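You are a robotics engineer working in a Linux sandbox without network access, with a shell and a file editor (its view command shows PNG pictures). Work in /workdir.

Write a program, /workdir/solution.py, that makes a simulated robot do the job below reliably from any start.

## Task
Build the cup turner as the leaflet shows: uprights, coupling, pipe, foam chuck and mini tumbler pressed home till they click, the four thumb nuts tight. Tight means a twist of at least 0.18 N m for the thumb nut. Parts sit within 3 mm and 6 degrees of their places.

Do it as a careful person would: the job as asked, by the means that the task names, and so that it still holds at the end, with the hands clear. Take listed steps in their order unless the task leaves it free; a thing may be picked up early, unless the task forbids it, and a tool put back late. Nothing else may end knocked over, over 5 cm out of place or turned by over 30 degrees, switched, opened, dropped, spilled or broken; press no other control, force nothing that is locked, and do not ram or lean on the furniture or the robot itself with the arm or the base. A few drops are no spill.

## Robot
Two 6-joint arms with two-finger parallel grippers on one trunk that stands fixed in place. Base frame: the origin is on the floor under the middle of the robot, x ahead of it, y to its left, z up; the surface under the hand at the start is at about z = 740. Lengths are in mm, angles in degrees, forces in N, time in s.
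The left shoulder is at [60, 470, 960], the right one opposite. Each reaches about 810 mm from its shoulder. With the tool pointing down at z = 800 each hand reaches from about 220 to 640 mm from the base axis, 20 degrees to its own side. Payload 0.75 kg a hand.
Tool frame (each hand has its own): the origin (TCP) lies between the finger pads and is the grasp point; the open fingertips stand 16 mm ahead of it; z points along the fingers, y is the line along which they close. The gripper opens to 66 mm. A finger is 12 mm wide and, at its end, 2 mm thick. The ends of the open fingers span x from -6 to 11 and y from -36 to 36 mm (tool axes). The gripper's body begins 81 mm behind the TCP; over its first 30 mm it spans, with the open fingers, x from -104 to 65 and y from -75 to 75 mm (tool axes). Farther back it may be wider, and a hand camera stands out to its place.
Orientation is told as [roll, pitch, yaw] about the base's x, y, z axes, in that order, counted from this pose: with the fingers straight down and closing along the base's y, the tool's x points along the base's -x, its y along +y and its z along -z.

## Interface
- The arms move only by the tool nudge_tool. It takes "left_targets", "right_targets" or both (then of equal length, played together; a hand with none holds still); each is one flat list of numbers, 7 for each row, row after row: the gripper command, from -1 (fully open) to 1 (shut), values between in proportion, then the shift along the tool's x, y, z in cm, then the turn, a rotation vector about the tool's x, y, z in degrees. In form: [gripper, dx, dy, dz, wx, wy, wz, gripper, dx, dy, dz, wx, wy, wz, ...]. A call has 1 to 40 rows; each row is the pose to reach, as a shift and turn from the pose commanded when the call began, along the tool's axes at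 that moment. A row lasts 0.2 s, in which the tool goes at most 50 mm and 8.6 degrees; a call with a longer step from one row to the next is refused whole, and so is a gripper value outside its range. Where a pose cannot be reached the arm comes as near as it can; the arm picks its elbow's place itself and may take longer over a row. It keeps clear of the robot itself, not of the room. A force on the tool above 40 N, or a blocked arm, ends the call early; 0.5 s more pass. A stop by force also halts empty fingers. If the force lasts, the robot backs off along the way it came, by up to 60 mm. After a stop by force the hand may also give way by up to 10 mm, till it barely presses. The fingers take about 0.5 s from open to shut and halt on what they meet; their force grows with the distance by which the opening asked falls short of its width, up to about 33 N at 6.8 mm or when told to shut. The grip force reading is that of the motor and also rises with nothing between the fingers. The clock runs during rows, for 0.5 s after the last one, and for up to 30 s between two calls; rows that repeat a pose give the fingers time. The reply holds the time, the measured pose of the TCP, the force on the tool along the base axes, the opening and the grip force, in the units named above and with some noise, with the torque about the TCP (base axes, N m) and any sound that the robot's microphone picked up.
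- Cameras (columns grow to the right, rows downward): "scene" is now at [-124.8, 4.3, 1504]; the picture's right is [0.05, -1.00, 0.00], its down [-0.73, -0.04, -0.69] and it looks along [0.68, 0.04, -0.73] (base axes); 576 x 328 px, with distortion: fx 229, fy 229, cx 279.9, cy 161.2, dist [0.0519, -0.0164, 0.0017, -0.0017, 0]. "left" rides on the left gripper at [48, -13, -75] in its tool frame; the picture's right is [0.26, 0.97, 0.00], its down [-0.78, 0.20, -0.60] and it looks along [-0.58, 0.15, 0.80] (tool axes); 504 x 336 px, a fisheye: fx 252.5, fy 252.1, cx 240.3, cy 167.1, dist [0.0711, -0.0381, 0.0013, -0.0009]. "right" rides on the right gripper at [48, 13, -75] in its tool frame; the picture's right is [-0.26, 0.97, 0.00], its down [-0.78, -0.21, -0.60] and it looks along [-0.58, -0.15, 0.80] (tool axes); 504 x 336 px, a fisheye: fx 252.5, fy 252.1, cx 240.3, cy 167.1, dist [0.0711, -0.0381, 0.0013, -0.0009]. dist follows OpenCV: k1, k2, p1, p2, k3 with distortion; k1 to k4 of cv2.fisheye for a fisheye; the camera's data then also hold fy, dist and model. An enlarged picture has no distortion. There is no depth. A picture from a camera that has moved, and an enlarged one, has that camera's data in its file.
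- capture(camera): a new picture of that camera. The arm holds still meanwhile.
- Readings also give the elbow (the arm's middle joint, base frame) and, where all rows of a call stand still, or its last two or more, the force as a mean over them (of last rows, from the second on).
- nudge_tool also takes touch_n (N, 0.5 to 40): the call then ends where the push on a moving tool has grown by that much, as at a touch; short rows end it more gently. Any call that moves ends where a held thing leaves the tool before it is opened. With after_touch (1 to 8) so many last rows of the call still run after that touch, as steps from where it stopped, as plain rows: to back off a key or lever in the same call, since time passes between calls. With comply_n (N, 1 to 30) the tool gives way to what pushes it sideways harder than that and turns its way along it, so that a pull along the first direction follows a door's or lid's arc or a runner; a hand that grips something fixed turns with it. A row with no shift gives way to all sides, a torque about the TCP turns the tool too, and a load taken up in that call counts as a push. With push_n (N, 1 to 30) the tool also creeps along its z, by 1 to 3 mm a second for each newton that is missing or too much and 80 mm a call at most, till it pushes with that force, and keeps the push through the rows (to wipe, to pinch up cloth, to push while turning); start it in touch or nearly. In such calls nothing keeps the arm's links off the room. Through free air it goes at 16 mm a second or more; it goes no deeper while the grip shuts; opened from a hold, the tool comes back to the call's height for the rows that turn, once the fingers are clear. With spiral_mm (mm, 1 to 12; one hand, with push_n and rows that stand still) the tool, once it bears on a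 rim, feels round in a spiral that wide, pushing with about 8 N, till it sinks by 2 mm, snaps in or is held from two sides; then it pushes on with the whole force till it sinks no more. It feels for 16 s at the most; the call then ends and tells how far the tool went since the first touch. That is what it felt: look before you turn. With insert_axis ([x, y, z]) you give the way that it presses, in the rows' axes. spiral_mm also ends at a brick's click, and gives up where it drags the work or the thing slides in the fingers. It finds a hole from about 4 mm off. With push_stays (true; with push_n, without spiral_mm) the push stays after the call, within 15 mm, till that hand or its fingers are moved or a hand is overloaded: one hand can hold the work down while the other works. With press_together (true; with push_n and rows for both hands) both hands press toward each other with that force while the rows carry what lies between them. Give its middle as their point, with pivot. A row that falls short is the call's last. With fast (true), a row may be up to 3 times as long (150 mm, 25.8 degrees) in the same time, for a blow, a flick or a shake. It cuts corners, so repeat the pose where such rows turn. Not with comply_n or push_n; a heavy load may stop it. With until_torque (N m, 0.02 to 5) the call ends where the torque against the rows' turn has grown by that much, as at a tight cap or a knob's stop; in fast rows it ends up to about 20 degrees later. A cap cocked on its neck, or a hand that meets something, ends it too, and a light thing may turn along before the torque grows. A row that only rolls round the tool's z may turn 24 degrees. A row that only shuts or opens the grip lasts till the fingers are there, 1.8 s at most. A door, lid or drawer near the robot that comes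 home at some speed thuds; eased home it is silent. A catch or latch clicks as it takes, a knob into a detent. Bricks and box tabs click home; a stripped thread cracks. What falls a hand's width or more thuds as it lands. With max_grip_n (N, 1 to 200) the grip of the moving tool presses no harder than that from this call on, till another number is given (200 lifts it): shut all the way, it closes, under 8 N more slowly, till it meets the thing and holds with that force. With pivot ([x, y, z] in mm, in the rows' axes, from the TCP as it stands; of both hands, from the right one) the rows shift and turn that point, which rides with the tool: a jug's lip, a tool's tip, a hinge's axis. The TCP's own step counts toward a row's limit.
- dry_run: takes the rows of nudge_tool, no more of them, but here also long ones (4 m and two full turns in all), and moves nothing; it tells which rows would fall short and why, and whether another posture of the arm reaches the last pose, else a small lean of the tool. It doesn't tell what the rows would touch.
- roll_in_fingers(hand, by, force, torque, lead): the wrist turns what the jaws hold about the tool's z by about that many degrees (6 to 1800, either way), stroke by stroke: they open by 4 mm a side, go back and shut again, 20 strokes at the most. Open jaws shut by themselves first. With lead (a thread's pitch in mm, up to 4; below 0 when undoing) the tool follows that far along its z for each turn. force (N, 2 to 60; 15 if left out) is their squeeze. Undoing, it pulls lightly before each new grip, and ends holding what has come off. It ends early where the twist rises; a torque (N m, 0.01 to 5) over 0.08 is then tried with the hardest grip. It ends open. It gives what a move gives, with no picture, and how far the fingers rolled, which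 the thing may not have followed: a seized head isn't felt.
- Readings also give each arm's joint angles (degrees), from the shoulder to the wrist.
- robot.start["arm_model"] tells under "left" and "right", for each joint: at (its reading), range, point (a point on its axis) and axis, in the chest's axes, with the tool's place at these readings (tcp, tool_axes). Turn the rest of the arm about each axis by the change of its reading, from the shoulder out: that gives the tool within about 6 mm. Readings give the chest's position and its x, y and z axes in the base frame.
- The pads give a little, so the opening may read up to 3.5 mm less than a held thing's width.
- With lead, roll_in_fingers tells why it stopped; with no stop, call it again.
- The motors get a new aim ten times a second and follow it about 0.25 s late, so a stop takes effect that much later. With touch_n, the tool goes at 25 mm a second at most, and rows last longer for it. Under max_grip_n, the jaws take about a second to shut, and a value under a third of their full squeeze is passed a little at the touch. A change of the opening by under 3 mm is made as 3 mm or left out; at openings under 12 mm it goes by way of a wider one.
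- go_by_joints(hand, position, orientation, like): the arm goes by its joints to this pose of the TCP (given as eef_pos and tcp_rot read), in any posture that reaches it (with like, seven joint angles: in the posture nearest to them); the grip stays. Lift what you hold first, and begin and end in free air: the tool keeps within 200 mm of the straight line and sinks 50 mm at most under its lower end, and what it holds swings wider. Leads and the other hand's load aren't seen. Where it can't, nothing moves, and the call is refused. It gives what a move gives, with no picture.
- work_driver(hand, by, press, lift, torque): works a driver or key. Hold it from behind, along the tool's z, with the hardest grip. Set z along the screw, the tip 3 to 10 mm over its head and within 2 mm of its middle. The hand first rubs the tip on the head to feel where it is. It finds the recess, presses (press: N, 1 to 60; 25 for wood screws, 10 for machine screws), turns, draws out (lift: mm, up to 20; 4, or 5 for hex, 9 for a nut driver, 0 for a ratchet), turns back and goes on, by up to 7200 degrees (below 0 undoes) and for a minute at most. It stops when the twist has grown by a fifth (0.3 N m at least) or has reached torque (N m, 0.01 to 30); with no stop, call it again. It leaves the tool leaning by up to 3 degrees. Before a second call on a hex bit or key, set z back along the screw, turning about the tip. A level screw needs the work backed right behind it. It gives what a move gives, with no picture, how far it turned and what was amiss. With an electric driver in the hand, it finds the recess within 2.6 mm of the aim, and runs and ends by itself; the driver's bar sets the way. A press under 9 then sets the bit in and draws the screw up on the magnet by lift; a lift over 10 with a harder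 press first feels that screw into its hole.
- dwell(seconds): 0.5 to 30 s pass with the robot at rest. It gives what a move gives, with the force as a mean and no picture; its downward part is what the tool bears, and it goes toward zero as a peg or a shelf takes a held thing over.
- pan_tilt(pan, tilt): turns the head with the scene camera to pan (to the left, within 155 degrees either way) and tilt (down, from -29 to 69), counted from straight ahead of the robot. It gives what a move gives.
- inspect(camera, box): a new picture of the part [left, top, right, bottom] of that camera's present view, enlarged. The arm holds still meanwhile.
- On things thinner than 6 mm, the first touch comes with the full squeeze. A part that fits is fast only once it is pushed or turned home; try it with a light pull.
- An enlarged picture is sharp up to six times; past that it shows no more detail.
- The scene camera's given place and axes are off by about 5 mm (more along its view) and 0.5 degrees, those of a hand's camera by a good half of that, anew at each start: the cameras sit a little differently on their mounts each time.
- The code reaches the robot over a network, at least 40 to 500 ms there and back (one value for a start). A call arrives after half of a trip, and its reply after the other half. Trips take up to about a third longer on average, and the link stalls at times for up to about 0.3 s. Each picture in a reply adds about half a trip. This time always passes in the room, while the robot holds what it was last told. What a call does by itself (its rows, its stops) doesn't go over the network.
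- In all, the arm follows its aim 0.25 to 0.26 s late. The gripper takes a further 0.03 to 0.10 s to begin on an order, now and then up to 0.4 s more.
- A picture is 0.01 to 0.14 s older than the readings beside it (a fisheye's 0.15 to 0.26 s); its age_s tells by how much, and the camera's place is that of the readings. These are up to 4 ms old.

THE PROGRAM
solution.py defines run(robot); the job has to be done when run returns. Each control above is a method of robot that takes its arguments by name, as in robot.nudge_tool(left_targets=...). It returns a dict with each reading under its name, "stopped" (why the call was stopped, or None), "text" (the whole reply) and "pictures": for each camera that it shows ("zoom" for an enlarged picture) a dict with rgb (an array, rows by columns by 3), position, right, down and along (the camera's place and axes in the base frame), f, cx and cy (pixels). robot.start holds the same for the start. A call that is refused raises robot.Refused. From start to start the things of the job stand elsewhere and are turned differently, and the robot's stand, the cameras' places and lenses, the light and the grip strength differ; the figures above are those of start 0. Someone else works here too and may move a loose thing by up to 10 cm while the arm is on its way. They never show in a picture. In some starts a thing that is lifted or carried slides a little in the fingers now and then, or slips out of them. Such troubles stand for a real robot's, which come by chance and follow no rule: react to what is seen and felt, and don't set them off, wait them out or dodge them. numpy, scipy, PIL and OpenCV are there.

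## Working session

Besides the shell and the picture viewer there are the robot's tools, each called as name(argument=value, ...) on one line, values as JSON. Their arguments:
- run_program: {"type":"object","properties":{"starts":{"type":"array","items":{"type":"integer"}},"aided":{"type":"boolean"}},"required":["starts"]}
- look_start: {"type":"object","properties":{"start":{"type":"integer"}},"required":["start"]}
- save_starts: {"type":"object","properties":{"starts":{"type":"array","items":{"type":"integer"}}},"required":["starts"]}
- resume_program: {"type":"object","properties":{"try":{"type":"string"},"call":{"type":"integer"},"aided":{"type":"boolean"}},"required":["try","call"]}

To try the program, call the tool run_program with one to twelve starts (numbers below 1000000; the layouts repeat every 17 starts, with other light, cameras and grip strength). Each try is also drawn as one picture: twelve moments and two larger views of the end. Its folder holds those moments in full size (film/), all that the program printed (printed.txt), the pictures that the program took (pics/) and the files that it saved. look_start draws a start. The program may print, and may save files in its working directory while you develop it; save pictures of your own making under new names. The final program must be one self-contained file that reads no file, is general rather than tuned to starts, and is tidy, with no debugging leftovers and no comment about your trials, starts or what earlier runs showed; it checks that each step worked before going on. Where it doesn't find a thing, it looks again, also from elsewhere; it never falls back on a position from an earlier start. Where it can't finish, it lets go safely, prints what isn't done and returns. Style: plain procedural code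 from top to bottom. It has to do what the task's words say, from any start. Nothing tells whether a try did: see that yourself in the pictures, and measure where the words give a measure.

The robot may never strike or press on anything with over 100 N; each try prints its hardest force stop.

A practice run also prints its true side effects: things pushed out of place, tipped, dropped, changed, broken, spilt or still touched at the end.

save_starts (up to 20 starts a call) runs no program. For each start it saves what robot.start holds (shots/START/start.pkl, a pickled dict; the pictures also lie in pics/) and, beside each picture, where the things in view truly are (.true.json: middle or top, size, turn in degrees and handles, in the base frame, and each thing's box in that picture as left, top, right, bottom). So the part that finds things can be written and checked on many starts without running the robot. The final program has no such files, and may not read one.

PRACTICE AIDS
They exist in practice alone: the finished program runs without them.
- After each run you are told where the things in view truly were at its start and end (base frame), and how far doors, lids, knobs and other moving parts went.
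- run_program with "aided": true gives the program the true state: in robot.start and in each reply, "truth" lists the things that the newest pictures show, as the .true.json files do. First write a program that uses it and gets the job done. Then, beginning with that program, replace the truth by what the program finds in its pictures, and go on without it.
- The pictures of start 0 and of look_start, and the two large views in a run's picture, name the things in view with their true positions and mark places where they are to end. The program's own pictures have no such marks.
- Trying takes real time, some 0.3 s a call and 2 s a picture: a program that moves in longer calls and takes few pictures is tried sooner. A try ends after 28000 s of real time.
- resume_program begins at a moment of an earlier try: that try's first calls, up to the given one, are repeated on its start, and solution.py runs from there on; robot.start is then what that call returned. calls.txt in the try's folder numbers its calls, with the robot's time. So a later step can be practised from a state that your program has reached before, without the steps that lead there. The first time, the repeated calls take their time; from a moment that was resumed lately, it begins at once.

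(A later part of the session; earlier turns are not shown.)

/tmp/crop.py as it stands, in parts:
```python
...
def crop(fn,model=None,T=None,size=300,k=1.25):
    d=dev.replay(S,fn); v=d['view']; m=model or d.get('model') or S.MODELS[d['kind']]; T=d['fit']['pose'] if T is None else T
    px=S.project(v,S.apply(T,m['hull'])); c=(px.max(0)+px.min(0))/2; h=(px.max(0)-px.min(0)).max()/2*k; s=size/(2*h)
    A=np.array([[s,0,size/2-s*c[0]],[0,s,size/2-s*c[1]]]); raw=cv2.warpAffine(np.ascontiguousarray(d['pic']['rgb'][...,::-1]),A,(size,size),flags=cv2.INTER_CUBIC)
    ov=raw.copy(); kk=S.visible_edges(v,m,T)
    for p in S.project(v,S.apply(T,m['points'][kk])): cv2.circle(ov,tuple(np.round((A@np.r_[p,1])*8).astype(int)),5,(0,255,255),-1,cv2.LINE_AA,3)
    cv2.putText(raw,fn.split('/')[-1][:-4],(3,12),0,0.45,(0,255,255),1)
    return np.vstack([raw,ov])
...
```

```bash
cd /workdir; grep -n "held seen" dev.py; for r in runs/05[012]_start*; do echo $r; awk '/SEAT 0/,/SEAT 2/' $r/log.txt | grep -E "cord peg (left|right)|held seen|PRINT|PLAN" | cut -c1-130 | head -24; done | head -230; grep -n "cord peg" src/c_parts.py
```

```text
106:    wrap('fit_held',lambda r,h,v:log('  held seen',r,S.to_vector(S.arms[h]['held']['in hand']@S.arms[h]['held']['grip']['tool'])))
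runs/050_start200
runs/050_start201
runs/050_start205
runs/050_start206
runs/050_start207
runs/050_start209
runs/050_start210
runs/050_start213
runs/051_start217
[63 151s] PLAN cord peg right w 8 firm here tcp [ 550.2 -266.8  818.4] z [0.0, 0.0, -1.0] x [-0.27, 0.96, 0.0] 8.9s
[66 169s]   #69 cord peg right sc 0.74 su 2 [ 1.4 -0.3  1.6  0.  -0.1 -0.6] 0.3s
[71 178s] PLAN cord peg right w 8 firm air tcp [492.6 -23.4 939.4] z [-0.0, 1.0, 0.0] x [1.0, 0.0, 0.0] 7.7s
[73 191s]   #70 cord peg right sc 0.37 su 0 [-0.1 -0.5 -0.1 -0.   0.   0.5] 0.2s
[73 191s]   #71 cord peg right sc 0.37 su 0 [ 0.1 -0.8 -0.1  0.   0.   0.5] 0.4s
[73 191s]   #72 cord peg right sc 0.37 su 0 [ 0.1 -0.9 -0.1  0.   0.   0.6] 0.6s
[73 191s]   held seen True [   6.6    0.8   -0.     0.4   -0.1 -165. ]
[73 191s] PLAN cord peg left w 8 firm air tcp [492.9  42.5 945.8] z [0.01, -1.0, 0.0] x [0.96, 0.01, 0.26] 1.1s
[75 200s]   #73 cord peg left sc 0.52 su 1 [ 0.4  2.   1.6  0.1 -0.  -0.7] 0.3s
[82 211s] PLAN cord peg left w 8 firm seat tcp [517.  221.6 816.1] z [0.02, -0.0, -1.0] x [-1.0, 0.0, -0.02] 1.7s
[85 226s]   #75 cord peg left sc 0.29 su 9 [-0.4  0.8  1.   1.1 -0.5  0. ] 0.1s
[85 226s]   #76 cord peg left sc 0.33 su 5 [-3.2  0.4  6.6  0.7 -2.5  0. ] 0.2s
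[85 226s]   #77 cord peg left sc 0.31 su 2 [-3.8  0.2  7.9  0.8 -3.   0. ] 0.4s
[85 226s]   #78 cord peg left sc 0.28 su 7 [  6.8   0.2  -1.8  -0.4 -19.7   0.1] 0.2s
[85 226s]   #79 cord peg left sc 0.03 su 0 [ 0.9  0.   0.5 -0.  -1.2  0. ] 0.2s
[85 226s]   #80 cord peg left sc 0.05 su 0 [-0.4 -0.  -1.7  0.  -1.4 -0. ] 0.4s
[85 226s]   #81 cord peg left sc 0.05 su 1 [ 0.4 -0.1 -3.4  0.3 -3.4  0.4] 0.3s
[85 226s]   #82 cord peg left sc 0.04 su 0 [-0.  -0.   0.1  0.   0.5 -0.1] 0.2s
[85 226s]   #83 cord peg left sc 0.08 su 1 [ 0.8 -0.1 -3.   0.1  0.6  0.5] 0.1s
[85 226s]   held seen False [  0.7   1.7  66.  172.7 -46.1  -0.1]
[85 226s] PRINT Setback: the cord peg is not seen in the fingers.
[87 231s] PLAN cord peg left w 8  air tcp [493.   43.1 939.8] z [-0.0, -1.0, -0.02] x [0.97, -0.01, 0.26] 7.5s
[89 245s]   #84 cord peg left sc 0.39 su 2 [ 0.2  0.6  0.4  0.7 -0.  -0. ] 0.2s
[89 245s]   #85 cord peg left sc 0.42 su 2 [ 0.8  1.9  0.5  0.9 -0.  -0.4] 0.4s
runs/051_start218
[78 203s] PLAN cord peg right w 8 firm here tcp [ 448.  -481.   816.6] z [0.14, 0.22, -0.96] x [0.53, 0.81, 0.26] 1.0s
[80 210s]   #83 cord peg right sc 0.69 su 0 [-0.4 -0.1  0.4 -0.1  0.1 -0.2] 0.6s
[85 220s] PLAN cord peg right w 8 firm seat tcp [406.5  21.5 812.7] z [0.0, 0.26, -0.97] x [0.01, 0.97, 0.26] 1.0s
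[87 225s]   #85 cord peg right sc 0.42 su 0 [-0.  -0.3 -0.6 -0.  -0.1 -0. ] 0.2s
[87 225s]   #86 cord peg right sc 0.43 su 0 [-0.2 -0.5 -1.5  0.1 -0.3 -0. ] 0.4s
[87 225s]   held seen True [  8.9  -2.6   2.5 -38.7   0.2 145. ]
[93 234s]   #88 cord peg right sc 0.43 su 0 [-0.1 -0.  -0.2  0.   0.1 -0. ] 0.1s
[93 234s]   #89 cord peg right sc 0.44 su 0 [-0.1 -0.1 -0.6  0.1  0.  -0. ] 0.2s
[93 234s]   held seen True [  8.8  -2.6   2.7 -38.7   0.1 145. ]
[103 249s]   #91 cord peg right sc 0.74 su 1 [ 0.3  0.3  0.4  0.5 -0.4  0.1] 0.2s
[103 249s] PLAN cord peg right w 8 firm here tcp [ 447.  -514.8  817.7] z [0.0, 0.0, -1.0] x [0.74, 0.67, 0.0] 1.0s
[105 256s]   #92 cord peg right sc 0.74 su 0 [-1.1  0.   0.3  0.1  0.1 -0.1] 0.2s
[109 264s] PLAN cord peg right w 8 firm seat tcp [312.   23.8 814.6] z [0.0, -0.0, -1.0] x [-0.25, 0.97, -0.0] 1.6s
[111 270s]   #94 cord peg right sc 0.58 su 0 [-0.  -0.3 -0.7 -0.4 -0.1 -0. ] 0.2s
[111 270s]   #95 cord peg right sc 0.59 su 0 [-0.  -0.5 -1.1 -0.3 -0.1 -0. ] 0.3s
[111 270s]   held seen True [  5.1  -2.2   1.1  -0.4  -0.2 135. ]
[114 274s]   #97 cord peg right sc 0.55 su 0 [-0.  -0.  -0.3  0.2 -0.1 -0. ] 0.1s
[114 274s]   #98 cord peg right sc 0.57 su 0 [-0.  -0.4 -1.2  0.4 -0.1  0. ] 0.2s
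[114 274s]   held seen True [  4.9  -2.3   1.4  -0.2   0.  135. ]
[124 291s]   #100 cord peg right sc 0.66 su 0 [ 0.   0.1 -0.   0.1 -0.1  0. ] 0.1s
runs/051_start222
[52 126s] PRINT Setback: the base is not where it was.
[73 159s] PLAN cord peg right w 8 firm here tcp [ 389.4 -313.2  819.7] z [0.45, -0.22, -0.87] x [-0.77, 0.39, -0.5] 1.4s
[76 169s]   #72 cord peg right sc 0.67 su 1 [ 1.5 -2.1  0.6  0.2 -0.3 -0.1] 0.3s
[83 180s] PLAN cord peg right w 8 firm seat tcp [355.8 117.9 816.9] z [0.25, 0.43, -0.87] x [-0.44, -0.75, -0.49] 1.5s
[85 186s]   #74 cord peg right sc 0.72 su 1 [ 0.1 -0.2  0.2 -0.6  0.4  0. ] 0.2s
[85 186s]   held seen True [  -2.4   -1.4    1.9  -60.2    0.1 -103.8]
[89 190s]   #76 cord peg right sc 0.72 su 0 [ 0.1  0.1 -0.1 -0.1  0.1  0. ] 0.2s
[89 190s]   held seen True [  -2.5   -1.5    2.   -60.4    0.1 -103.7]
[98 202s]   #78 cord peg right sc 0.71 su 3 [ 0.6  0.9  0.1 -1.4  1.   0.8] 0.1s
[98 202s] PLAN cord peg right w 8 firm here tcp [ 393.8 -350.3  819.8] z [0.19, -0.17, -0.97] x [-0.72, 0.64, -0.26] 0.8s
[100 208s]   #79 cord peg right sc 0.76 su 1 [ 1.  -1.8  0.5  0.5 -0.  -0. ] 0.3s
[105 216s] PLAN cord peg right w 8 firm seat tcp [261.  118.8 816.6] z [0.13, 0.22, -0.97] x [-0.49, -0.84, -0.26] 1.5s
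[107 222s]   #81 cord peg right sc 0.67 su 0 [ 0.2  0.   0.1 -0.   0.1 -0. ] 0.2s
[107 222s]   held seen True [ 0.4 -0.8  0.1 11.6  0.  43.5]
[112 229s]   #83 cord peg right sc 0.59 su 0 [ 0.1  0.1 -0.2 -0.1  0.2 -0. ] 0.3s
[112 229s]   #84 cord peg right sc 0.60 su 0 [ 0.1  0.1 -0.3 -0.1  0.2 -0. ] 0.3s
[112 229s]   held seen True [ 0.3 -0.8  0.4 11.6  0.2 43.5]
[117 235s]   #86 cord peg right sc 0.60 su 0 [ 0.   0.   0.1  0.  -0.  -0. ] 0.2s
[117 235s]   held seen True [ 0.3 -0.8  0.3 11.6  0.2 43.5]
[125 245s]   #88 cord peg right sc 0.74 su 0 [ 0.1  0.2 -0.8 -0.3  0.4 -0.1] 0.2s
runs/051_start223
[61 152s] PLAN cord peg right w 8 firm here tcp [ 390.2 -307.4  820. ] z [0.43, -0.25, -0.87] x [-0.75, 0.44, -0.5] 1.0s
[64 162s]   #65 cord peg right sc 0.79 su 1 [ 2.  -2.   0.6 -0.4 -0.3 -0.1] 0.2s
[70 174s] PLAN cord peg right w 8 firm seat tcp [349.9 117.8 816.7] z [0.25, 0.43, -0.87] x [-0.44, -0.75, -0.49] 1.2s
[72 180s]   #67 cord peg right sc 0.77 su 0 [-0.2 -0.4 -0.1 -0.6  0.4 -0. ] 0.2s
[72 180s]   held seen True [-0.4  1.1  0.6 30.1  0.3 51.9]
[75 184s]   #69 cord peg right sc 0.74 su 0 [ 0.   0.  -0.1 -0.1  0.2 -0. ] 0.3s
[75 184s]   held seen True [-0.5  1.1  0.7 30.2  0.5 51.9]
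[85 200s]   #71 cord peg right sc 0.79 su 0 [ 0.3  0.3  0.8 -0.1 -0.2 -0.2] 0.1s
[85 200s] PLAN cord peg right w 8 firm here tcp [ 392.1 -344.6  820.1] z [0.22, -0.13, -0.97] x [-0.83, 0.49, -0.26] 0.7s
[87 206s]   #72 cord peg right sc 0.78 su 0 [ 0.6 -1.6  0.4 -0.1  0.2  0. ] 0.3s
[92 216s] PLAN cord peg right w 8 firm seat tcp [256.3 122.3 816.7] z [0.0, 0.26, -0.97] x [-0.01, -0.97, -0.26] 1.2s
[94 223s]   #74 cord peg right sc 0.69 su 0 [ 0.1  0.3 -0.1  0.2 -0.1 -0. ] 0.1s
[94 223s]   held seen True [ 0.2 -0.7  0.1 15.6 -0.2 57.9]
[98 229s]   #76 cord peg right sc 0.66 su 0 [ 0.   0.  -0.1 -0.1  0.  -0. ] 0.3s
[98 229s]   held seen True [ 0.2 -0.8  0.2 15.6 -0.1 58. ]
[107 243s]   #78 cord peg right sc 0.74 su 0 [ 0.1  0.4 -0.8 -0.6 -0.  -0.2] 0.2s
runs/051_start224
[61 129s] PLAN cord peg right w 8 firm here tcp [ 397.6 -368.7  819.2] z [0.07, 0.25, -0.97] x [-0.27, -0.93, -0.26] 0.8s
[63 134s]   #67 cord peg right sc 0.73 su 0 [ 1.4  0.4 -0.2  0.1  0.1  0.1] 0.2s
[68 142s] PLAN cord peg right w 8 firm seat tcp [360.2  74.4 815.6] z [0.13, 0.22, -0.97] x [-0.49, -0.83, -0.26] 1.3s
[70 147s]   #69 cord peg right sc 0.75 su 0 [ 0.3  0.7 -0.   0.2  0.1  0. ] 0.3s
[70 147s]   held seen True [  1.4  -0.3  -0.5  42.6   0.2 159.4]
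[75 154s]   #71 cord peg right sc 0.74 su 0 [ 0.1  0.1 -0.1 -0.1  0.   0. ] 0.3s
[75 154s]   held seen True [  1.3  -0.3  -0.3  42.8   0.2 159.3]
[77 156s]   #73 cord peg right sc 0.69 su 0 [ 0.   0.  -0.1 -0.  -0.   0. ] 0.2s
[77 156s]   held seen True [  1.3  -0.3  -0.2  42.8   0.2 159.3]
[80 159s]   #75 cord peg right sc 0.72 su 0 [ 0.   0.  -0.   0.  -0.1  0. ] 0.2s
[80 159s]   held seen True [  1.2  -0.3  -0.2  42.8   0.1 159.3]
[91 173s]   #77 cord peg right sc 0.80 su 0 [-0.  -0.1  0.8 -0.5  0.4  0.1] 0.2s
[91 173s] PLAN cord peg right w 8 firm here tcp [ 397.6 -406.4  819.2] z [0.18, -0.19, -0.97] x [-0.67, 0.69, -0.26] 1.4s
[93 180s]   #78 cord peg right sc 0.83 su 2 [ 1.7  0.2 -1.   0.6  0.6 -0.1] 0.3s
[97 187s] PLAN cord peg right w 8 firm seat tcp [264.6  74.3 815.9] z [0.18, 0.18, -0.97] x [-0.69, -0.68, -0.26] 1.0s
[99 192s]   #80 cord peg right sc 0.70 su 0 [ 0.2  0.   0.2  0.4 -0.4 -0. ] 0.2s
[99 192s]   held seen True [ 0.2 -0.7 -0.  11.4 -0.7 43.5]
[103 198s]   #82 cord peg right sc 0.67 su 0 [-0.  -0.   0.   0.1 -0.  -0. ] 0.2s
[103 198s]   held seen True [ 0.3 -0.7 -0.1 11.3 -0.8 43.6]
[114 211s]   #84 cord peg right sc 0.79 su 1 [ 0.2  0.2  0.1 -0.4  1.  -0. ] 0.2s
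runs/051_start226
[64 164s] PLAN cord peg right w 8 firm here tcp [ 493.  -255.6  819.2] z [-0.0, -0.0, -1.0] x [-0.44, 0.9, -0.0] 8.9s
[67 182s]   #68 cord peg right sc 0.69 su 1 [-0.7  0.5  0.9  0.4 -0.4  0.1] 0.3s
[75 198s] PLAN cord peg right w 8 firm air tcp [438.6 -42.6 938.7] z [-0.0, 1.0, 0.0] x [-0.87, -0.0, 0.5] 9.7s
[77 212s]   #69 cord peg right sc 0.43 su 0 [-0.  -0.7  0.  -0.   0.  -0.1] 0.3s
[77 212s]   #70 cord peg right sc 0.43 su 0 [-0.1 -0.8  0.1 -0.1  0.  -0.1] 0.7s
[77 212s]   held seen True [   5.7    1.5   -1.     0.4   -0.1 -150. ]
[77 212s] PLAN cord peg left w 8 firm air tcp [438.   21.7 950.3] z [0.0, -1.0, 0.01] x [-0.87, -0.01, -0.5] 1.4s
[79 220s]   #71 cord peg left sc 0.60 su 0 [-0.9 -0.2  0.8 -0.2 -0.1  0.4] 0.3s
[85 232s] PLAN cord peg left w 8 firm seat tcp [453.5 178.7 815.8] z [-0.0, -0.0, -1.0] x [0.49, 0.87, -0.01] 1.4s
[88 243s]   #73 cord peg left sc 0.55 su 6 [-0.4  0.5 -1.2  0.6 -0.1  0. ] 0.2s
[88 243s]   #74 cord peg left sc 0.57 su 4 [-0.5  0.2 -1.9  0.8 -0.2  0. ] 0.4s
[88 243s]   held seen True [   2.2   -2.9   67.3 -126.8 -126.7    0.8]
[91 248s]   #76 cord peg left sc 0.57 su 0 [-0.  -0.1 -0.4  0.1 -0.1  0. ] 0.1s
[91 248s]   #77 cord peg left sc 0.58 su 0 [-0.1 -0.3 -0.6  0.1 -0.1  0. ] 0.2s
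[91 248s]   held seen True [   2.1   -2.8   67.6 -126.8 -126.7    0.9]
[94 252s]   #79 cord peg left sc 0.57 su 0 [ 0.   0.   0.  -0.1 -0.  -0. ] 0.2s
[94 252s]   #80 cord peg left sc 0.57 su 0 [ 0.   0.   0.1 -0.1 -0.  -0. ] 0.3s
[94 252s]   held seen True [   2.1   -2.8   67.6 -126.8 -126.8    0.9]
[102 265s]   #82 cord peg left sc 0.75 su 0 [ 0.1 -0.1 -0.8  0.4 -0.5 -0.1] 0.3s
[102 265s] PLAN cord peg right w 8 firm here tcp [ 488.5 -296.7  814.8] z [0.05, 0.7, -0.71] x [0.05, 0.71, 0.71] 1.3s
[105 278s]   #83 cord peg right sc 0.75 su 1 [-0.9  0.2  0.5 -0.6 -0.4  0.2] 0.2s
[110 288s] PLAN cord peg right w 8 firm seat tcp [356.7 170.7 811.5] z [0.18, 0.69, -0.71] x [0.18, 0.68, 0.71] 0.9s
[112 293s]   #85 cord peg right sc 0.52 su 1 [ 0.   0.1  1.   0.8 -0.4 -0. ] 0.1s
[112 293s]   #86 cord peg right sc 0.53 su 0 [ 0.   0.1  1.1  0.9 -0.3 -0. ] 0.2s
runs/051_start227
[63 144s] PLAN cord peg right w 8 firm here tcp [ 403.2 -356.   819.7] z [0.38, -0.32, -0.87] x [-0.66, 0.57, -0.5] 1.3s
[66 154s]   #68 cord peg right sc 0.82 su 0 [-0.9 -0.6  0.1 -0.5 -0.3 -0.1] 0.2s
[72 164s] PLAN cord peg right w 8 firm seat tcp [358.7  94.4 815.9] z [0.35, 0.36, -0.86] x [-0.61, -0.61, -0.5] 1.7s
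[74 170s]   #70 cord peg right sc 0.80 su 1 [-0.2 -0.4  0.  -0.7  1.1 -0.1] 0.2s
[74 170s]   held seen True [-1.1  0.9  0.3 30.4  1.5 51.8]
[81 179s]   #72 cord peg right sc 0.73 su 0 [ 0.  -0.  -0.1 -0.2  0.2 -0. ] 0.3s
[81 179s]   held seen True [-1.2  0.9  0.4 30.6  1.7 51.7]
[89 190s]   #74 cord peg right sc 0.76 su 2 [ 0.6  0.6  0.1 -0.6  0.9  0.6] 0.3s
[89 190s] PLAN cord peg right w 8 firm here tcp [ 398.1 -392.8  819.8] z [0.2, -0.17, -0.97] x [-0.73, 0.63, -0.26] 0.8s
[91 196s]   #75 cord peg right sc 0.81 su 0 [-1.4  0.2 -0.   0.6  0.3 -0. ] 0.3s
[95 204s] PLAN cord peg right w 8 firm seat tcp [264.2  95.  816.3] z [0.13, 0.22, -0.97] x [-0.48, -0.84, -0.26] 1.1s
[97 210s]   #77 cord peg right sc 0.74 su 0 [ 0.4  0.6 -0.1  0.6 -0.1 -0. ] 0.2s
[97 210s]   held seen True [   0.2    0.5    0.1  -30.5   -0.6 -116. ]
[101 215s]   #79 cord peg right sc 0.67 su 0 [ 0.1 -0.  -0.1 -0.3  0.1 -0. ] 0.1s
[101 215s]   held seen True [   0.     0.5    0.3  -30.8   -0.4 -116. ]
[108 224s]   #81 cord peg right sc 0.76 su 0 [ 0.1  0.2 -0.8 -0.4  0.4 -0.1] 0.1s
runs/051_start230
[69 144s] PLAN cord peg right w 8 firm here tcp [ 418.1 -352.6  819.8] z [0.41, -0.28, -0.87] x [-0.72, 0.49, -0.5] 1.3s
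[72 153s]   #72 cord peg right sc 0.83 su 4 [ 1.  -3.1  1.7 -0.3 -0.3 -0. ] 0.2s
[77 161s] PLAN cord peg right w 8 firm seat tcp [355.5 105.4 816.9] z [0.35, 0.35, -0.87] x [-0.62, -0.61, -0.5] 1.3s
[79 166s]   #74 cord peg right sc 0.76 su 1 [-0.5 -0.8  0.5 -0.6  0.5 -0. ] 0.2s
[79 166s]   held seen True [  -1.5   -1.4    1.   -60.5    0.4 -103.6]
[86 174s]   #76 cord peg right sc 0.75 su 1 [-0.5 -0.6  0.1 -1.3  1.   0. ] 0.2s
[86 174s]   held seen True [  -1.8   -1.4    1.   -61.9    1.6 -102.8]
[95 184s]   #78 cord peg right sc 0.76 su 0 [ 0.   0.1 -0.1  0.1  0.1 -0. ] 0.2s
[95 184s]   held seen True [  -1.8   -1.4    1.1  -61.9    1.5 -102.8]
[102 193s]   #80 cord peg right sc 0.79 su 1 [ 0.5  0.4  0.6 -0.2 -0.2 -0.1] 0.2s
[102 193s] PLAN cord peg right w 8 firm here tcp [ 417.3 -389.8  819.9] z [0.17, -0.19, -0.97] x [-0.63, 0.73, -0.26] 1.2s
[104 200s]   #81 cord peg right sc 0.82 su 2 [ 0.  -2.5  1.2  0.4  0.2  0.1] 0.2s
[109 208s] PLAN cord peg right w 8 firm seat tcp [260.3 110.7 816.7] z [0.13, 0.22, -0.97] x [-0.49, -0.83, -0.26] 1.5s
[111 214s]   #83 cord peg right sc 0.71 su 1 [ 0.3  0.2  0.9  0.4 -0.2 -0. ] 0.1s
[111 214s]   held seen True [   1.7    0.4   -1.1  -34.4   -0.2 -130.5]
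[114 217s]   #85 cord peg right sc 0.67 su 0 [-0.1 -0.1  0.1  0.   0.  -0. ] 0.3s
[114 217s]   held seen True [   1.8    0.5   -1.2  -34.4   -0.3 -130.5]
[122 226s]   #87 cord peg right sc 0.81 su 0 [ 0.2  0.2 -0.6 -0.4  0.3 -0. ] 0.1s
runs/052_start234
[63 146s] PLAN cord peg right w 8 firm here tcp [ 552.4 -261.3  818.6] z [0.0, 0.0, -1.0] x [-0.27, 0.96, 0.0] 6.0s
[66 160s]   #70 cord peg right sc 0.80 su 12 [-3.  -6.8 -2.9 -0.  -0.6  0.8] 0.2s
[73 173s] PLAN cord peg right w 8 firm air tcp [476.9 -23.3 937.9] z [-0.0, 1.0, 0.0] x [-0.87, -0.0, 0.5] 7.8s
[75 185s]   #71 cord peg right sc 0.45 su 39 [-1.5 -1.8 -1.2 -0.3  0.  -0.5] 0.2s
[75 185s]   #72 cord peg right sc 0.30 su 8 [-3.9 -9.   1.7 -2.   0.  -2.1] 0.4s
[75 185s]   held seen True [   7.2   -1.    -1.4    1.1   -0.2 -165. ]
[75 185s] PLAN cord peg left w 8 firm air tcp [474.9  41.3 950. ] z [-0.01, -1.0, 0.01] x [-0.86, 0.0, -0.51] 0.8s
[77 192s]   #73 cord peg left sc 0.60 su 4 [ 5.5 -0.8  0.6  0.6  0.   1. ] 0.2s
[85 205s] PLAN cord peg left w 8 firm seat tcp [486.4 221.6 814.2] z [-0.0, -0.02, -1.0] x [0.97, 0.26, -0.01] 1.2s
[88 216s]   #75 cord peg left sc 0.54 su 6 [-0.8 -0.8  0.1 -0.9 -0.6  0. ] 0.1s
[88 216s]   #76 cord peg left sc 0.78 su 14 [-1.2 -0.8 12.5 -0.9 -0.5 -0. ] 0.1s
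[88 216s]   held seen True [   7.5   -4.7   52.6 -109.2 -142.2    0.7]
[90 221s] PRINT Setback: something is in the hand's way.
[92 223s] PLAN cord peg left w 8 firm seat tcp [487.1 221.7 799.5] z [-0.01, -0.01, -1.0] x [0.97, 0.26, -0.02] 0.8s
[94 226s]   #78 cord peg left sc 0.67 su 4 [-1.2 -0.6  0.4 -0.9  2.6  0. ] 0.1s
[94 226s]   held seen True [  4.5  -4.3  52.3 108.6 141.4   1.7]
[96 230s] PRINT Setback: something is in the hand's way.
[98 232s] PLAN cord peg left w 8 firm seat tcp [487.7 222.1 799.3] z [0.03, 0.01, -1.0] x [0.96, 0.26, 0.03] 0.9s
[100 234s]   #80 cord peg left sc 0.33 su 9 [ 2.8  0.7  0.4  1.1 -4.6 -0.1] 0.1s
[100 234s]   #81 cord peg left sc 0.27 su 1 [ 3.7  1.   2.9  1.2 -3.8 -0.1] 0.2s
[100 234s]   #82 cord peg left sc 0.25 su 1 [ 5.7  1.6  0.  -0.7  0.5 -0. ] 0.4s
[100 234s]   #83 cord peg left sc 0.35 su 4 [-2.3 -0.6  0.5 -3.7 14.6  0.2] 0.2s
[100 234s]   #84 cord peg left sc 0.24 su 10 [ 11.    3.   -0.5   4.7 -19.9  -0.3] 0.2s
[100 234s]   #85 cord peg left sc 0.29 su 14 [-13.8  -3.5  -5.3  -4.6  18.4   0.5] 0.2s
runs/052_start235
[82 168s] PLAN cord peg right w 8 firm here tcp [ 447.7 -480.7  816.7] z [0.14, 0.22, -0.97] x [0.53, 0.81, 0.26] 0.9s
[84 174s]   #84 cord peg right sc 0.73 su 0 [ 0.2  0.3  0.7 -0.1  0.2 -0.4] 0.3s
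[91 185s] PLAN cord peg right w 8 firm seat tcp [407.8  19.7 814. ] z [0.0, 0.25, -0.97] x [0.01, 0.97, 0.25] 1.0s
[93 190s]   #86 cord peg right sc 0.38 su 0 [ 0.1  0.1 -0.1  0.1 -0.1  0. ] 0.1s
[93 190s]   #87 cord peg right sc 0.38 su 0 [ 0.1  0.1 -0.2  0.1 -0.1  0. ] 0.2s
[93 190s]   #88 cord peg right sc 0.38 su 0 [ 0.1  0.  -0.2  0.1 -0.1  0. ] 0.3s
[93 190s]   held seen True [  8.6  -2.4   3.2 -38.4   0.2 145. ]
[98 196s]   #90 cord peg right sc 0.37 su 0 [ 0.1  0.1  0.   0.   0.  -0. ] 0.1s
[98 196s]   #91 cord peg right sc 0.38 su 0 [ 0.1  0.1  0.1  0.   0.  -0. ] 0.2s
[98 196s]   #92 cord peg right sc 0.38 su 0 [ 0.1  0.1  0.1  0.   0.  -0. ] 0.3s
[98 196s]   held seen True [  8.7  -2.4   3.1 -38.4   0.1 145. ]
[108 208s]   #94 cord peg right sc 0.79 su 0 [ 0.1  0.3  1.3  0.2  0.1 -0. ] 0.2s
[108 208s] PLAN cord peg right w 8 firm here tcp [ 446.4 -514.5  817.7] z [0.0, 0.0, -1.0] x [0.74, 0.67, 0.0] 1.2s
[110 215s]   #95 cord peg right sc 0.74 su 0 [ 0.1  0.2  0.7  0.1  0.2 -0. ] 0.2s
[116 224s] PLAN cord peg right w 8 firm seat tcp [311.9  21.3 814.5] z [-0.0, 0.01, -1.0] x [-0.25, 0.97, 0.01] 1.0s
[118 229s]   #97 cord peg right sc 0.53 su 0 [ 0.  -0.2 -0.3 -0.4  0.1  0. ] 0.1s
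[118 229s]   #98 cord peg right sc 0.54 su 0 [ 0.  -0.3 -0.4 -0.4  0.1 -0. ] 0.2s
[118 229s]   held seen True [  4.4  -2.1   0.5  -0.8  -0.6 135. ]
[122 234s]   #100 cord peg right sc 0.54 su 0 [ 0.  -0.2 -0.4 -0.3  0.1 -0. ] 0.2s
[122 234s]   #101 cord peg right sc 0.55 su 0 [ 0.  -0.3 -0.7 -0.2  0.1 -0. ] 0.3s
[122 234s]   held seen True [  4.3  -2.1   0.7  -0.7  -0.5 135. ]
[132 247s]   #103 cord peg right sc 0.70 su 1 [ 0.3  0.4  0.6  0.1 -0.5  0. ] 0.1s
runs/052_start237
[63 125s] PLAN cord peg right w 8 firm here tcp [ 447.7 -407.4  819.1] z [0.35, -0.36, -0.87] x [-0.61, 0.62, -0.5] 1.2s
[66 135s]   #69 cord peg right sc 0.80 su 1 [ 2.   0.2  0.4 -0.2  0.   0. ] 0.2s
[72 144s] PLAN cord peg right w 8 firm seat tcp [397.3  77.1 816.1] z [0.35, 0.35, -0.87] x [-0.61, -0.61, -0.5] 1.0s
[74 149s]   #71 cord peg right sc 0.76 su 1 [ 0.4  0.4 -0.1 -0.3  0.6 -0.1] 0.1s
[74 149s]   held seen True [-0.6  0.8  0.9 22.6  0.8 39. ]
[77 152s]   #73 cord peg right sc 0.79 su 1 [ 0.4  0.4 -0.1 -0.4  0.8 -0.1] 0.1s
[77 152s]   held seen True [-0.7  0.8  1.  22.6  1.  39. ]
56:    "cord peg": round_model([(0, 3), (1, 4), (69, 4), (70, 3)]),
78:            "thumb nut": 6, **dict.fromkeys(("cord peg", "motor", "washer", "coupling", "pipe", "foam chuck", "tumbler"), ROUND)}
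87:    "drip pan": [UPRIGHT, INVERTED, ON_EDGE, ON_FACE], "cord peg": [ON_FACE, UPRIGHT], "pipe": [(1, 0, 0.015)],
104:                  + [("cord peg", shift(x, -50, 11)) for x in (56, 92)]
```

```bash
cd /workdir; sed -n 86,97p runs/052_start234/calls.txt | cut -c1-400; cat src/e_arms.py | sed -n 95,223p; cat /tmp/crop.py
```

```text
86 210.8 s nudge_tool
87 216.5 s nudge_tool
88 216.8 s inspect
89 219.4 s nudge_tool
90 221.0 s nudge_tool
91 222.2 s nudge_tool
92 223.4 s nudge_tool
93 225.6 s nudge_tool
94 225.9 s inspect
95 228.0 s nudge_tool
96 229.6 s nudge_tool
97 230.8 s nudge_tool
    """Runs rows of joint aims for one hand or both. The last aim of the shorter list is held."""
    count = max(len(rows) for rows in aims.values())
    aims = {hand: np.vstack([arms[hand]["aim"], rows] + [rows[-1]] * (count - len(rows))) for hand, rows in aims.items()}
    tools = [arm_poses(hand, rows)[0] for hand, rows in aims.items()]
    steps = np.array([to_vector(inverse(T[:-1]) @ T[1:]) for T in tools])
    splits = np.maximum(norm(steps[..., :3]) / 47, norm(steps[..., 3:]) / 8.2).max(0).astype(int) + 1
    places = np.concatenate([k + np.arange(1, n + 1) / n for k, n in enumerate(splits)])
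    for chunk in np.array_split(places, np.ceil(len(places) / 40)):
        targets, ends = {}, {}
        for hand, rows in aims.items():
            q = np.array([np.interp(chunk, np.arange(count + 1), column) for column in rows.T]).T
            v = to_vector(inverse(arm_poses(hand, arms[hand]["aim"])[0]) @ arm_poses(hand, q)[0])
            targets[hand + "_targets"] = np.c_[np.full(len(q), arms[hand]["grip"]), v[:, :3] / 10, v[:, 3:]].ravel().tolist()
            ends[hand] = q[-1]
        reply = take_readings(world["robot"].nudge_tool(**targets))
        for hand in aims:
            arms[hand].update(aim=ends[hand], trust=arms[hand]["trust"] * (hand + " hand out of reach" not in reply["text"]))
        if reply["stopped"]:
            for hand in aims:
                forget_aim(hand)
            raise Setback(f"the move was stopped: {reply['stopped']}")
    return reply


def paced(hand, path, speed):
    """Rows along a path of joint angles, at up to speed mm/s and gentle at both ends."""
    T = arm_poses(hand, path)[0]
    steps = to_vector(inverse(T[:-1]) @ T[1:])
    turns = np.maximum(norm(steps[:, 3:]), 0.7 * np.abs(np.diff(path, axis=0)).max(1))
    rows = np.r_[0, np.cumsum(np.maximum(norm(steps[:, :3]) / (0.2 * speed), turns / min(7.5, speed / 12)) + 1e-6)]
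    weights = np.r_[0.5, np.ones(int(rows[-1])), 0.5] if rows[-1] > 0.5 else np.ones(1)
    return np.array([np.interp(np.cumsum(weights) / weights.sum() * rows[-1], rows, column) for column in path.T]).T


def aims_for(hand, rows):
    """Aims that lead each joint through its friction to the wanted angles."""
    steps = np.diff(np.vstack([joints(hand), rows]), axis=0)
    way = np.sign(steps) * (np.abs(steps) > 0.035 / len(rows))
    return resting_aim(hand, rows) + way * friction_band(hand, rows)[1], way[-1]


def follow(hand, path, speed, free=True):
    """Moves along a path of joint angles. In free air it learns from where the joints end."""
    arm, rows = arms[hand], paced(hand, path, speed)
    aims, way = aims_for(hand, rows)
    send({hand: np.vstack([aims, aims[-1], resting_aim(hand, rows[-1])])})
    if free:
        miss = joints(hand) - rows[-1]
        arm["aim"] = arm["aim"] + miss * (1 - 0.7 * arm["trust"])
        arm["friction"] = np.clip(arm["friction"] - 0.12 * arm["trust"] * way * np.clip(miss, -0.3, 0.3), 0.03, 0.8)
        arm["trust"] = min(arm["trust"] + 0.5, 1)


def straight_line(hand, start, end):
    step = step_between(start, end, np.zeros(3))
    shares = np.linspace(0, 1, int(max(norm(step[:3]) / 8, norm(step[3:]) / 3)) + 2)
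    return joints_for(hand, moved(start, start[:3, 3], shares[:, None] * step))


def glide(hand, target, speed=100, free=True):
    path = straight_line(hand, tool_pose(hand), target)
    if joint_room(path).min() < min(-7, joint_room(path[0]) - 1) or np.abs(np.diff(path, axis=0)).max() > 25:
        raise Setback("the arm can't go there in a straight line")
    follow(hand, path, speed, free)


def joint_rates(hand, point):
    """The step of a point of the tool for a degree of each joint, as columns."""
    T = arm_poses(hand, joints(hand) + 0.01 * np.r_[np.zeros((1, 6)), np.eye(6)])[0]
    return np.array([step_between(T[0], turned, point) for turned in T[1:]]).T / 0.01


def settle(hand, target, point, way, across=0.5, along=1.2):
    """Brings a point of the tool to its place within tolerances across and along a way.
    Every joint that moves adds an error of its own, so the last corrections use as few joints as will do."""
    weights = np.diag([1 / across] * 3 + [1 / 1.0] * 3)
    weights[:3, :3] -= np.outer(way, way) * (1 / across - 1 / along)
    for attempt in range(9):
        miss = step_between(tool_pose(hand), target, point)
        if norm(weights @ miss) < 1 + 0.1 * attempt:
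            return
        if norm(miss[:3]) > 5 or norm(miss[3:]) > 3:
            if attempt > 1:
                raise Setback("something is in the hand's way")
            glide(hand, target, 70)
            continue
        rates, choices = weights @ joint_rates(hand, point), []
        for used in list(itertools.product((0, 1), repeat=6))[1:]:
            change = np.linalg.solve((rates * used).T @ (rates * used) + np.eye(6), (rates * used).T @ weights @ miss)
            choices.append((np.hypot(norm(weights @ miss - rates @ change), np.linalg.norm(rates * used * JOINT_SCATTER)), change))
        follow(hand, joints(hand) + np.outer([0, 1], min(choices, key=lambda choice: choice[0])[1]), 60)


def strain(hand, point, force):
    """How far the joints' aims must lead for a point of the tool to push with a force."""
    return np.degrees(joint_rates(hand, point)[:3].T @ force) / 1000 / STIFFNESS


def push_aim(hand, point, force):
    """The aim at which a point of the tool pushes with a force from where it is."""
    lead = strain(hand, point, force)
    return resting_aim(hand, joints(hand)) + lead + friction_band(hand, joints(hand))[1] * np.clip(lead / 0.2, -1, 1)


def stay(hand, relaxed=False):
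    """Holds still while the fingers move or the strain is taken off. No harm can come of that, so a stop is only a delay."""
    for _ in range(3):
        with contextlib.suppress(Setback):
            send({hand: [resting_aim(hand, joints(hand)) if relaxed else arms[hand]["aim"]] * 2})
            return


def roll(hand, by, opening, step=23, **options):
    """Sets the fingers and turns the last joint alone; tells whether the turn was stopped."""
    arm = arms[hand]
    arm["grip"] = 1 - opening / 33
    rows = [(arm["grip"], 0, 0, 0, 0, 0, angle) for angle in np.linspace(0, by, int(abs(by) / step) + 2)]
    reply = take_readings(world["robot"].nudge_tool(**{hand + "_targets": np.ravel(rows).tolist()}, **options))
    arm["aim"][5] += by
    if reply["stopped"]:
        arm.update(aim=arm["read"], trust=0.0)
        stay(hand, relaxed=True)
    return bool(reply["stopped"])


def set_opening(hand, opening):
    """Opens the fingers to a width; 0 shuts them with their whole force."""
    arms[hand]["grip"] = float(np.clip(1 - opening / 33, -1, 1))
    stay(hand)
import sys,pickle,cv2,numpy as np
sys.path.insert(0,'/workdir'); sys.path.insert(0,'/workdir/tools')
import importlib.util
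sp=importlib.util.spec_from_file_location('core','/workdir/core.py'); S=importlib.util.module_from_spec(sp); sp.loader.exec_module(S)
import dev
def crop(fn,model=None,T=None,size=300,k=1.25):
    d=dev.replay(S,fn); v=d['view']; m=model or d.get('model') or S.MODELS[d['kind']]; T=d['fit']['pose'] if T is None else T
    px=S.project(v,S.apply(T,m['hull'])); c=(px.max(0)+px.min(0))/2; h=(px.max(0)-px.min(0)).max()/2*k; s=size/(2*h)
    A=np.array([[s,0,size/2-s*c[0]],[0,s,size/2-s*c[1]]]); raw=cv2.warpAffine(np.ascontiguousarray(d['pic']['rgb'][...,::-1]),A,(size,size),flags=cv2.INTER_CUBIC)
    ov=raw.copy(); kk=S.visible_edges(v,m,T)
    for p in S.project(v,S.apply(T,m['points'][kk])): cv2.circle(ov,tuple(np.round((A@np.r_[p,1])*8).astype(int)),5,(0,255,255),-1,cv2.LINE_AA,3)
    cv2.putText(raw,fn.split('/')[-1][:-4],(3,12),0,0.45,(0,255,255),1)
    return np.vstack([raw,ov])
if __name__=='__main__':
    cv2.imwrite('/tmp/m.jpg',np.hstack([crop(f'/workdir/runs/{sys.argv[1]}/ov/{int(n):03d}.pkl') for n in sys.argv[2:]]))
```

```bash
cd /workdir; cat > /tmp/crop2.py <<'E'
import sys; sys.path.insert(0,'/tmp'); from crop import *
cv2.imwrite('/tmp/m.jpg',np.hstack([crop(f'/workdir/runs/{sys.argv[1]}/ov/{int(n):03d}.pkl',size=480,k=1.9) for n in sys.argv[2:]]))
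E
python /tmp/crop2.py 052_start234 75 76 78
```

```text
(no output)
```

View /tmp/m.jpg

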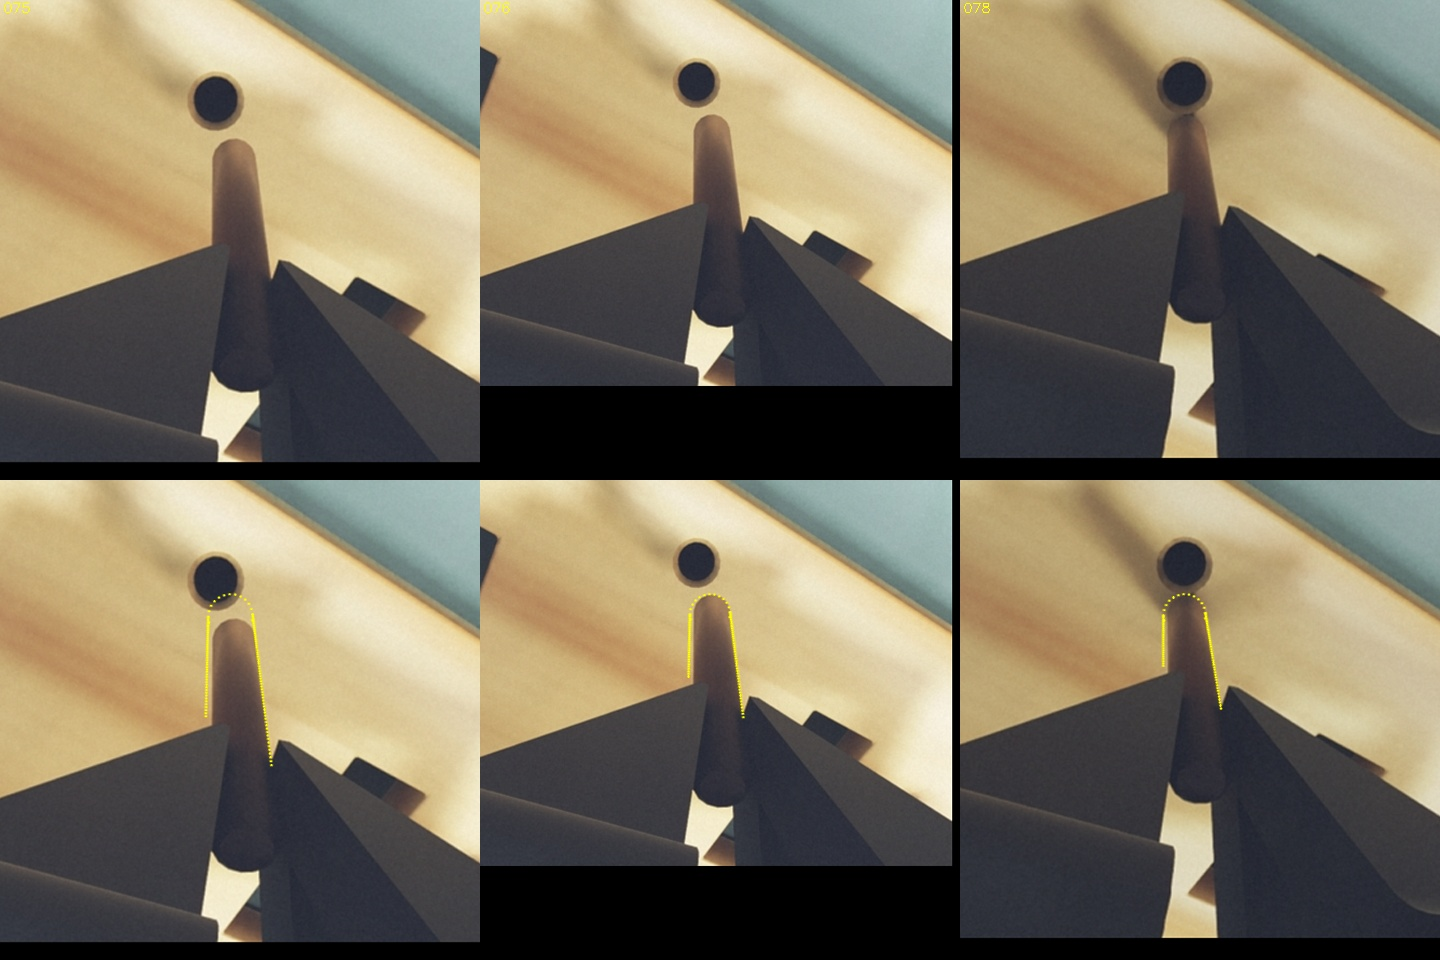

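```bash
cd /workdir; cat src/d_vision.py; grep -n "def fingers" -A22 src/c_parts.py src/e_arms.py src/b_solids.py | cut -c1-200; grep -n "def hidden_by" -A22 src/*.py | cut -d: -f2- | cut -c1-200; grep -n "def finger_section" -A6 src/*.py | cut -c1-200
```

```text
# ---------------------------------------------------------------- fitting models to pictures

def camera_pose(picture):
    axes = np.array([picture["right"], picture["down"], picture["along"]], float).T
    return pose(Rotation.from_matrix(axes).as_matrix(), picture["position"])


def prepare(picture, camera):
    """A view: an enlarged picture with its slopes and thinned edges. The soft rims of shadows are played down."""
    smooth = cv2.GaussianBlur(picture["rgb"].astype(np.float32), (0, 0), 1.1)
    level = smooth - 0.8 * cv2.GaussianBlur(smooth, (0, 0), 3.0)
    scale = 1 / (8 * np.sqrt(120 * (cv2.blur(cv2.blur(smooth.mean(2), (21, 21)), (21, 21)) + 20)))[..., None]
    gx, gy = cv2.Sobel(level, -1, 1, 0) * scale, cv2.Sobel(level, -1, 0, 1) * scale
    xx, xy, yy = (cv2.GaussianBlur((a * b).sum(2), (0, 0), 0.7) for a, b in ((gx, gx), (gx, gy), (gy, gy)))
    strength = np.sqrt(np.hypot(xx - yy, 2 * xy))
    grain = max(float(np.median(np.sqrt(xx + yy))), 0.0015)
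    twice = np.arctan2(2 * xy, xx - yy)
    u, v = np.meshgrid(np.arange(level.shape[1], dtype=np.float32), np.arange(level.shape[0], dtype=np.float32))
    du, dv = np.cos(twice / 2), np.sin(twice / 2)
    ridge = np.all([strength >= cv2.remap(strength, u + s * du, v + s * dv, cv2.INTER_LINEAR) for s in SIDES], 0)
    weight = ridge * strength ** 2 / (strength ** 2 + (3 * grain) ** 2)
    return dict(rgb=smooth, f=picture["f"], centre=np.array([picture["cx"], picture["cy"]]), camera=camera,
                size=np.array(level.shape[1::-1]), slopes=(gx, gy), grain=grain, blurred={}, covers=(),
                edges=np.dstack([weight * np.cos(twice), weight * np.sin(twice)]).astype(np.float32))


def project(view, points):
    local = apply(inverse(view["camera"]), points)
    return local[..., :2] / np.maximum(local[..., 2:], 1) * view["f"] + view["centre"]


def in_picture(view, pixels):
    return np.all((pixels > 3) & (pixels < view["size"] - 4), -1)


def sample(image, pixels):
    pixels = pixels.astype(np.float32)
    return cv2.remap(image, pixels[..., 0], pixels[..., 1], cv2.INTER_LINEAR, borderMode=cv2.BORDER_REPLICATE)


def visible_edges(view, model, T, limit=800):
    """Indices of the model's edge points that show when it has pose T; the view's covers are (model, pose, fringe)."""
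    eye = view["camera"][:3, 3]
    way = apply(inverse(T), eye) - model["points"]
    outline = (way * model["left"]).sum(1) * (way * model["right"]).sum(1) < 0
    k = np.flatnonzero(model["sharp"] | outline)
    k = k[in_picture(view, project(view, apply(T, model["points"][k])))]
    k = k[np.linspace(0, len(k) - 1, min(len(k), limit)).astype(int)]
    for cover, place, fringe in [*view["covers"], (model, T, -0.3)]:
        k = k[~hidden_by(cover, place, apply(T, model["points"][k]), eye, fringe)]
    return k


def edge_normals(view, model, T, k):
    """Edge points, their pixels, the edges' normals there and the share of the picture's edges that each stands for."""
    points = apply(T, model["points"][k])
    pixels = project(view, points)
    along = project(view, points + model["along"][k] @ T[:3, :3].T) - pixels
    length = norm(along) * model["length"][k]
    return points, pixels, unit(along)[:, ::-1] * [1, -1], length / length.sum()


def nearest_edges(view, pixels, normals, spread):
    """For each pixel, how far along its normal the likeliest edge of the picture lies, and how clear that is."""
    steps = np.arange(-np.ceil(2.5 * spread) - 1, np.ceil(2.5 * spread) + 1.1)
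    line = pixels[:, None] + steps[:, None] * normals[:, None]
    gx, gy = (sum(sample(g, line + side * normals[:, None, ::-1] * [1, -1]) for side in (-2, 0, 2)) / 3 for g in view["slopes"])
    nx, ny = normals.T[:, :, None, None].astype(np.float32)
    across, lengthwise = norm(gx * nx + gy * ny), norm(gx * ny - gy * nx)
    before, here, after = across[:, :-2], across[:, 1:-1], across[:, 2:]
    place = steps[1:-1] + np.clip(0.5 * (before - after) / np.minimum(before + after - 2 * here, -1e-9), -0.5, 0.5)
    strength = np.maximum(here - 2 * lengthwise[:, 1:-1], 0) * (here >= before) * (here > after)
    appeal = np.sqrt(strength) * np.exp(-0.5 * (place / spread) ** 2)
    best = np.arange(len(pixels)), appeal.argmax(1)
    return place[best], strength[best] ** 2 / (strength[best] ** 2 + (2.5 * view["grain"]) ** 2)


def pixel_rates(view, points, normals, pivot):
    """How far edge points move along their normals in the picture for each component of a step."""
    local = apply(inverse(view["camera"]), points)
    depth = local[:, 2:]
    rate = np.c_[normals, -(normals * local[:, :2]).sum(1, keepdims=True) / depth] * view["f"] / depth
    rate = rate @ view["camera"][:3, :3].T
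    return np.c_[rate, np.radians(np.cross(points - pivot, rate))]


def doubt_of(shifts, turns, axes=np.eye(4)):
    """The covariance of a step, from its spreads along and about a frame's axes."""
    R = np.kron(np.eye(2), axes[:3, :3])
    return R @ np.diag(np.r_[np.ones(3) * shifts, np.ones(3) * turns] ** 2) @ R.T


def edge_evidence(view, model, T, k, spread):
    """For the edge points k: their rates, their gaps to the picture's edges, how clear those are, and their shares."""
    points, pixels, normals, share = edge_normals(view, model, T, k)
    return pixel_rates(view, points, normals, apply(T, model["middle"])), *nearest_edges(view, pixels, normals, spread), share


def refine(views, model, guess, doubt, start=None, spreads=(5, 3, 2, 1.3, 1, 1)):
    """Fits the model's edges in one view or more. doubt is the covariance of a step from the guess, about the model's middle."""
    T = guess if start is None else start
    prior = np.linalg.inv(doubt)
    for n, spread in enumerate(spreads):
        if n % 3 == 0:
            shown = [(view, k) for view in views for k in [visible_edges(view, model, T)] if len(k) >= 12]
        if not shown:
            return dict(pose=guess, score=0.0, doubt=doubt, surprise=0.0)
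        rates, gap, clarity, share = (np.concatenate(column) for column in zip(*[edge_evidence(view, model, T, k, spread) for view, k in shown]))
        so_far, step = step_between(guess, T, model["middle"]), np.zeros(6)
        for _ in range(3):
            weight = 60 * share * clarity / (1 + ((gap - rates @ step) / (0.6 * spread)) ** 2) ** 2 / (0.6 * spread) ** 2
            evidence = rates.T @ (rates * weight[:, None])
            step = np.linalg.solve(evidence + prior, rates.T @ (weight * gap) - prior @ so_far)
        T = moved(T, apply(T, model["middle"]), step)
    agreement = clarity * np.exp(-0.5 * ((gap - rates @ step) / 0.9) ** 2)
    return dict(pose=T, score=float(share @ agreement) / len(shown), doubt=np.linalg.inv(evidence + prior),
                surprise=float((so_far + step) @ prior @ (so_far + step)))


def best_shifts(view, model, T, reach, count=2, blur=2.0):
    """Scores and poses near T, shifted across the line of sight by up to reach mm, at which the edges agree best."""
    k = visible_edges(view, model, T, 220)
    if len(k) < 12:
        return []
    _, pixels, normals, share = edge_normals(view, model, T, k)
    if blur not in view["blurred"]:
        view["blurred"][blur] = cv2.GaussianBlur(view["edges"], (0, 0), blur)[::2, ::2] * blur * 2.5
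    per_mm = view["f"] / apply(inverse(view["camera"]) @ T, model["middle"])[2]
    half = int(np.clip(reach * per_mm / 2, 1, 70)) + 1
    field = np.pad(view["blurred"][blur], ((half, half), (half, half), (0, 0)))
    windows = np.lib.stride_tricks.sliding_window_view(field, (2 * half + 1, 2 * half + 1), (0, 1))
    u, v = np.round(pixels / 2).astype(int).T
    twice = np.c_[normals[:, 0] ** 2 - normals[:, 1] ** 2, 2 * normals[:, 0] * normals[:, 1]]
    score = np.tensordot((twice * share[:, None]).astype(np.float32), windows[v, u], 2)
    rows, columns = np.nonzero(score >= cv2.dilate(score, np.ones((5, 5), np.uint8)))
    best = np.argsort(-score[rows, columns])[:count]
    return [(score[row, column], shift(view["camera"][:3, :2] @ [column - half, row - half] * 2 / per_mm) @ T)
            for row, column in zip(rows[best], columns[best])]
src/c_parts.py:131:def fingers(opening):
src/c_parts.py-132-    return group([(model, shift(0, s * opening / 2, 0)) for model, s in zip(FINGERS, SIDES)])
140:def hidden_by(model, place, points, eye, fringe=-0.3):
src/b_solids.py-141-    """Which points a model at a place hides from the eye; a fringe widens it."""

src/b_solids.py-143-        return np.any([hidden_by(m, place @ T, points, eye, fringe) for m, T in model["members"]], 0)
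src/b_solids.py-144-    points, eye = apply(inverse(place), points), apply(inverse(place), eye)
src/b_solids.py-145-    way = eye - points
src/b_solids.py-146-    way[np.abs(way) < 1e-6] = 1e-6
src/b_solids.py-147-    a, b = (model["low"] - 1 - points) / way, (model["high"] + 1 - points) / way
src/b_solids.py-148-    enter = np.maximum(np.minimum(a, b).max(1), 0.8 / norm(way))
src/b_solids.py-149-    leave = np.minimum(np.maximum(a, b).min(1), 1)
src/b_solids.py-150-    hidden = leave > enter

src/b_solids.py-152-        shares = enter[hidden, None] + (leave - enter)[hidden, None] * np.linspace(0, 1, 30) ** 1.5
src/b_solids.py-153-        samples = points[hidden, None] + shares[..., None] * way[hidden, None]
src/b_solids.py-154-        hidden[hidden] = distance(model, samples).min(1) < fringe
src/b_solids.py-155-    return hidden
src/c_parts.py:118:def finger_section(side, back):
src/c_parts.py-119-    """The corners of a shut finger's cross-section, some way back from its tip."""
src/c_parts.py-120-    inner, outer = (4.73 + 0.36 * back, 0.1 + 0.099 * back), (4.73 + 0.208 * back, 2.5 + 0.421 * back)
src/c_parts.py-121-    corners = [(FINGER_X + s * half, side * y, FINGER_TIP - back) for s, (half, y) in ((-1, inner), (1, inner), (1, outer), (-1, outer))]
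src/c_parts.py-122-    return corners[::-side]
src/c_parts.py-123-
src/c_parts.py-124-
```

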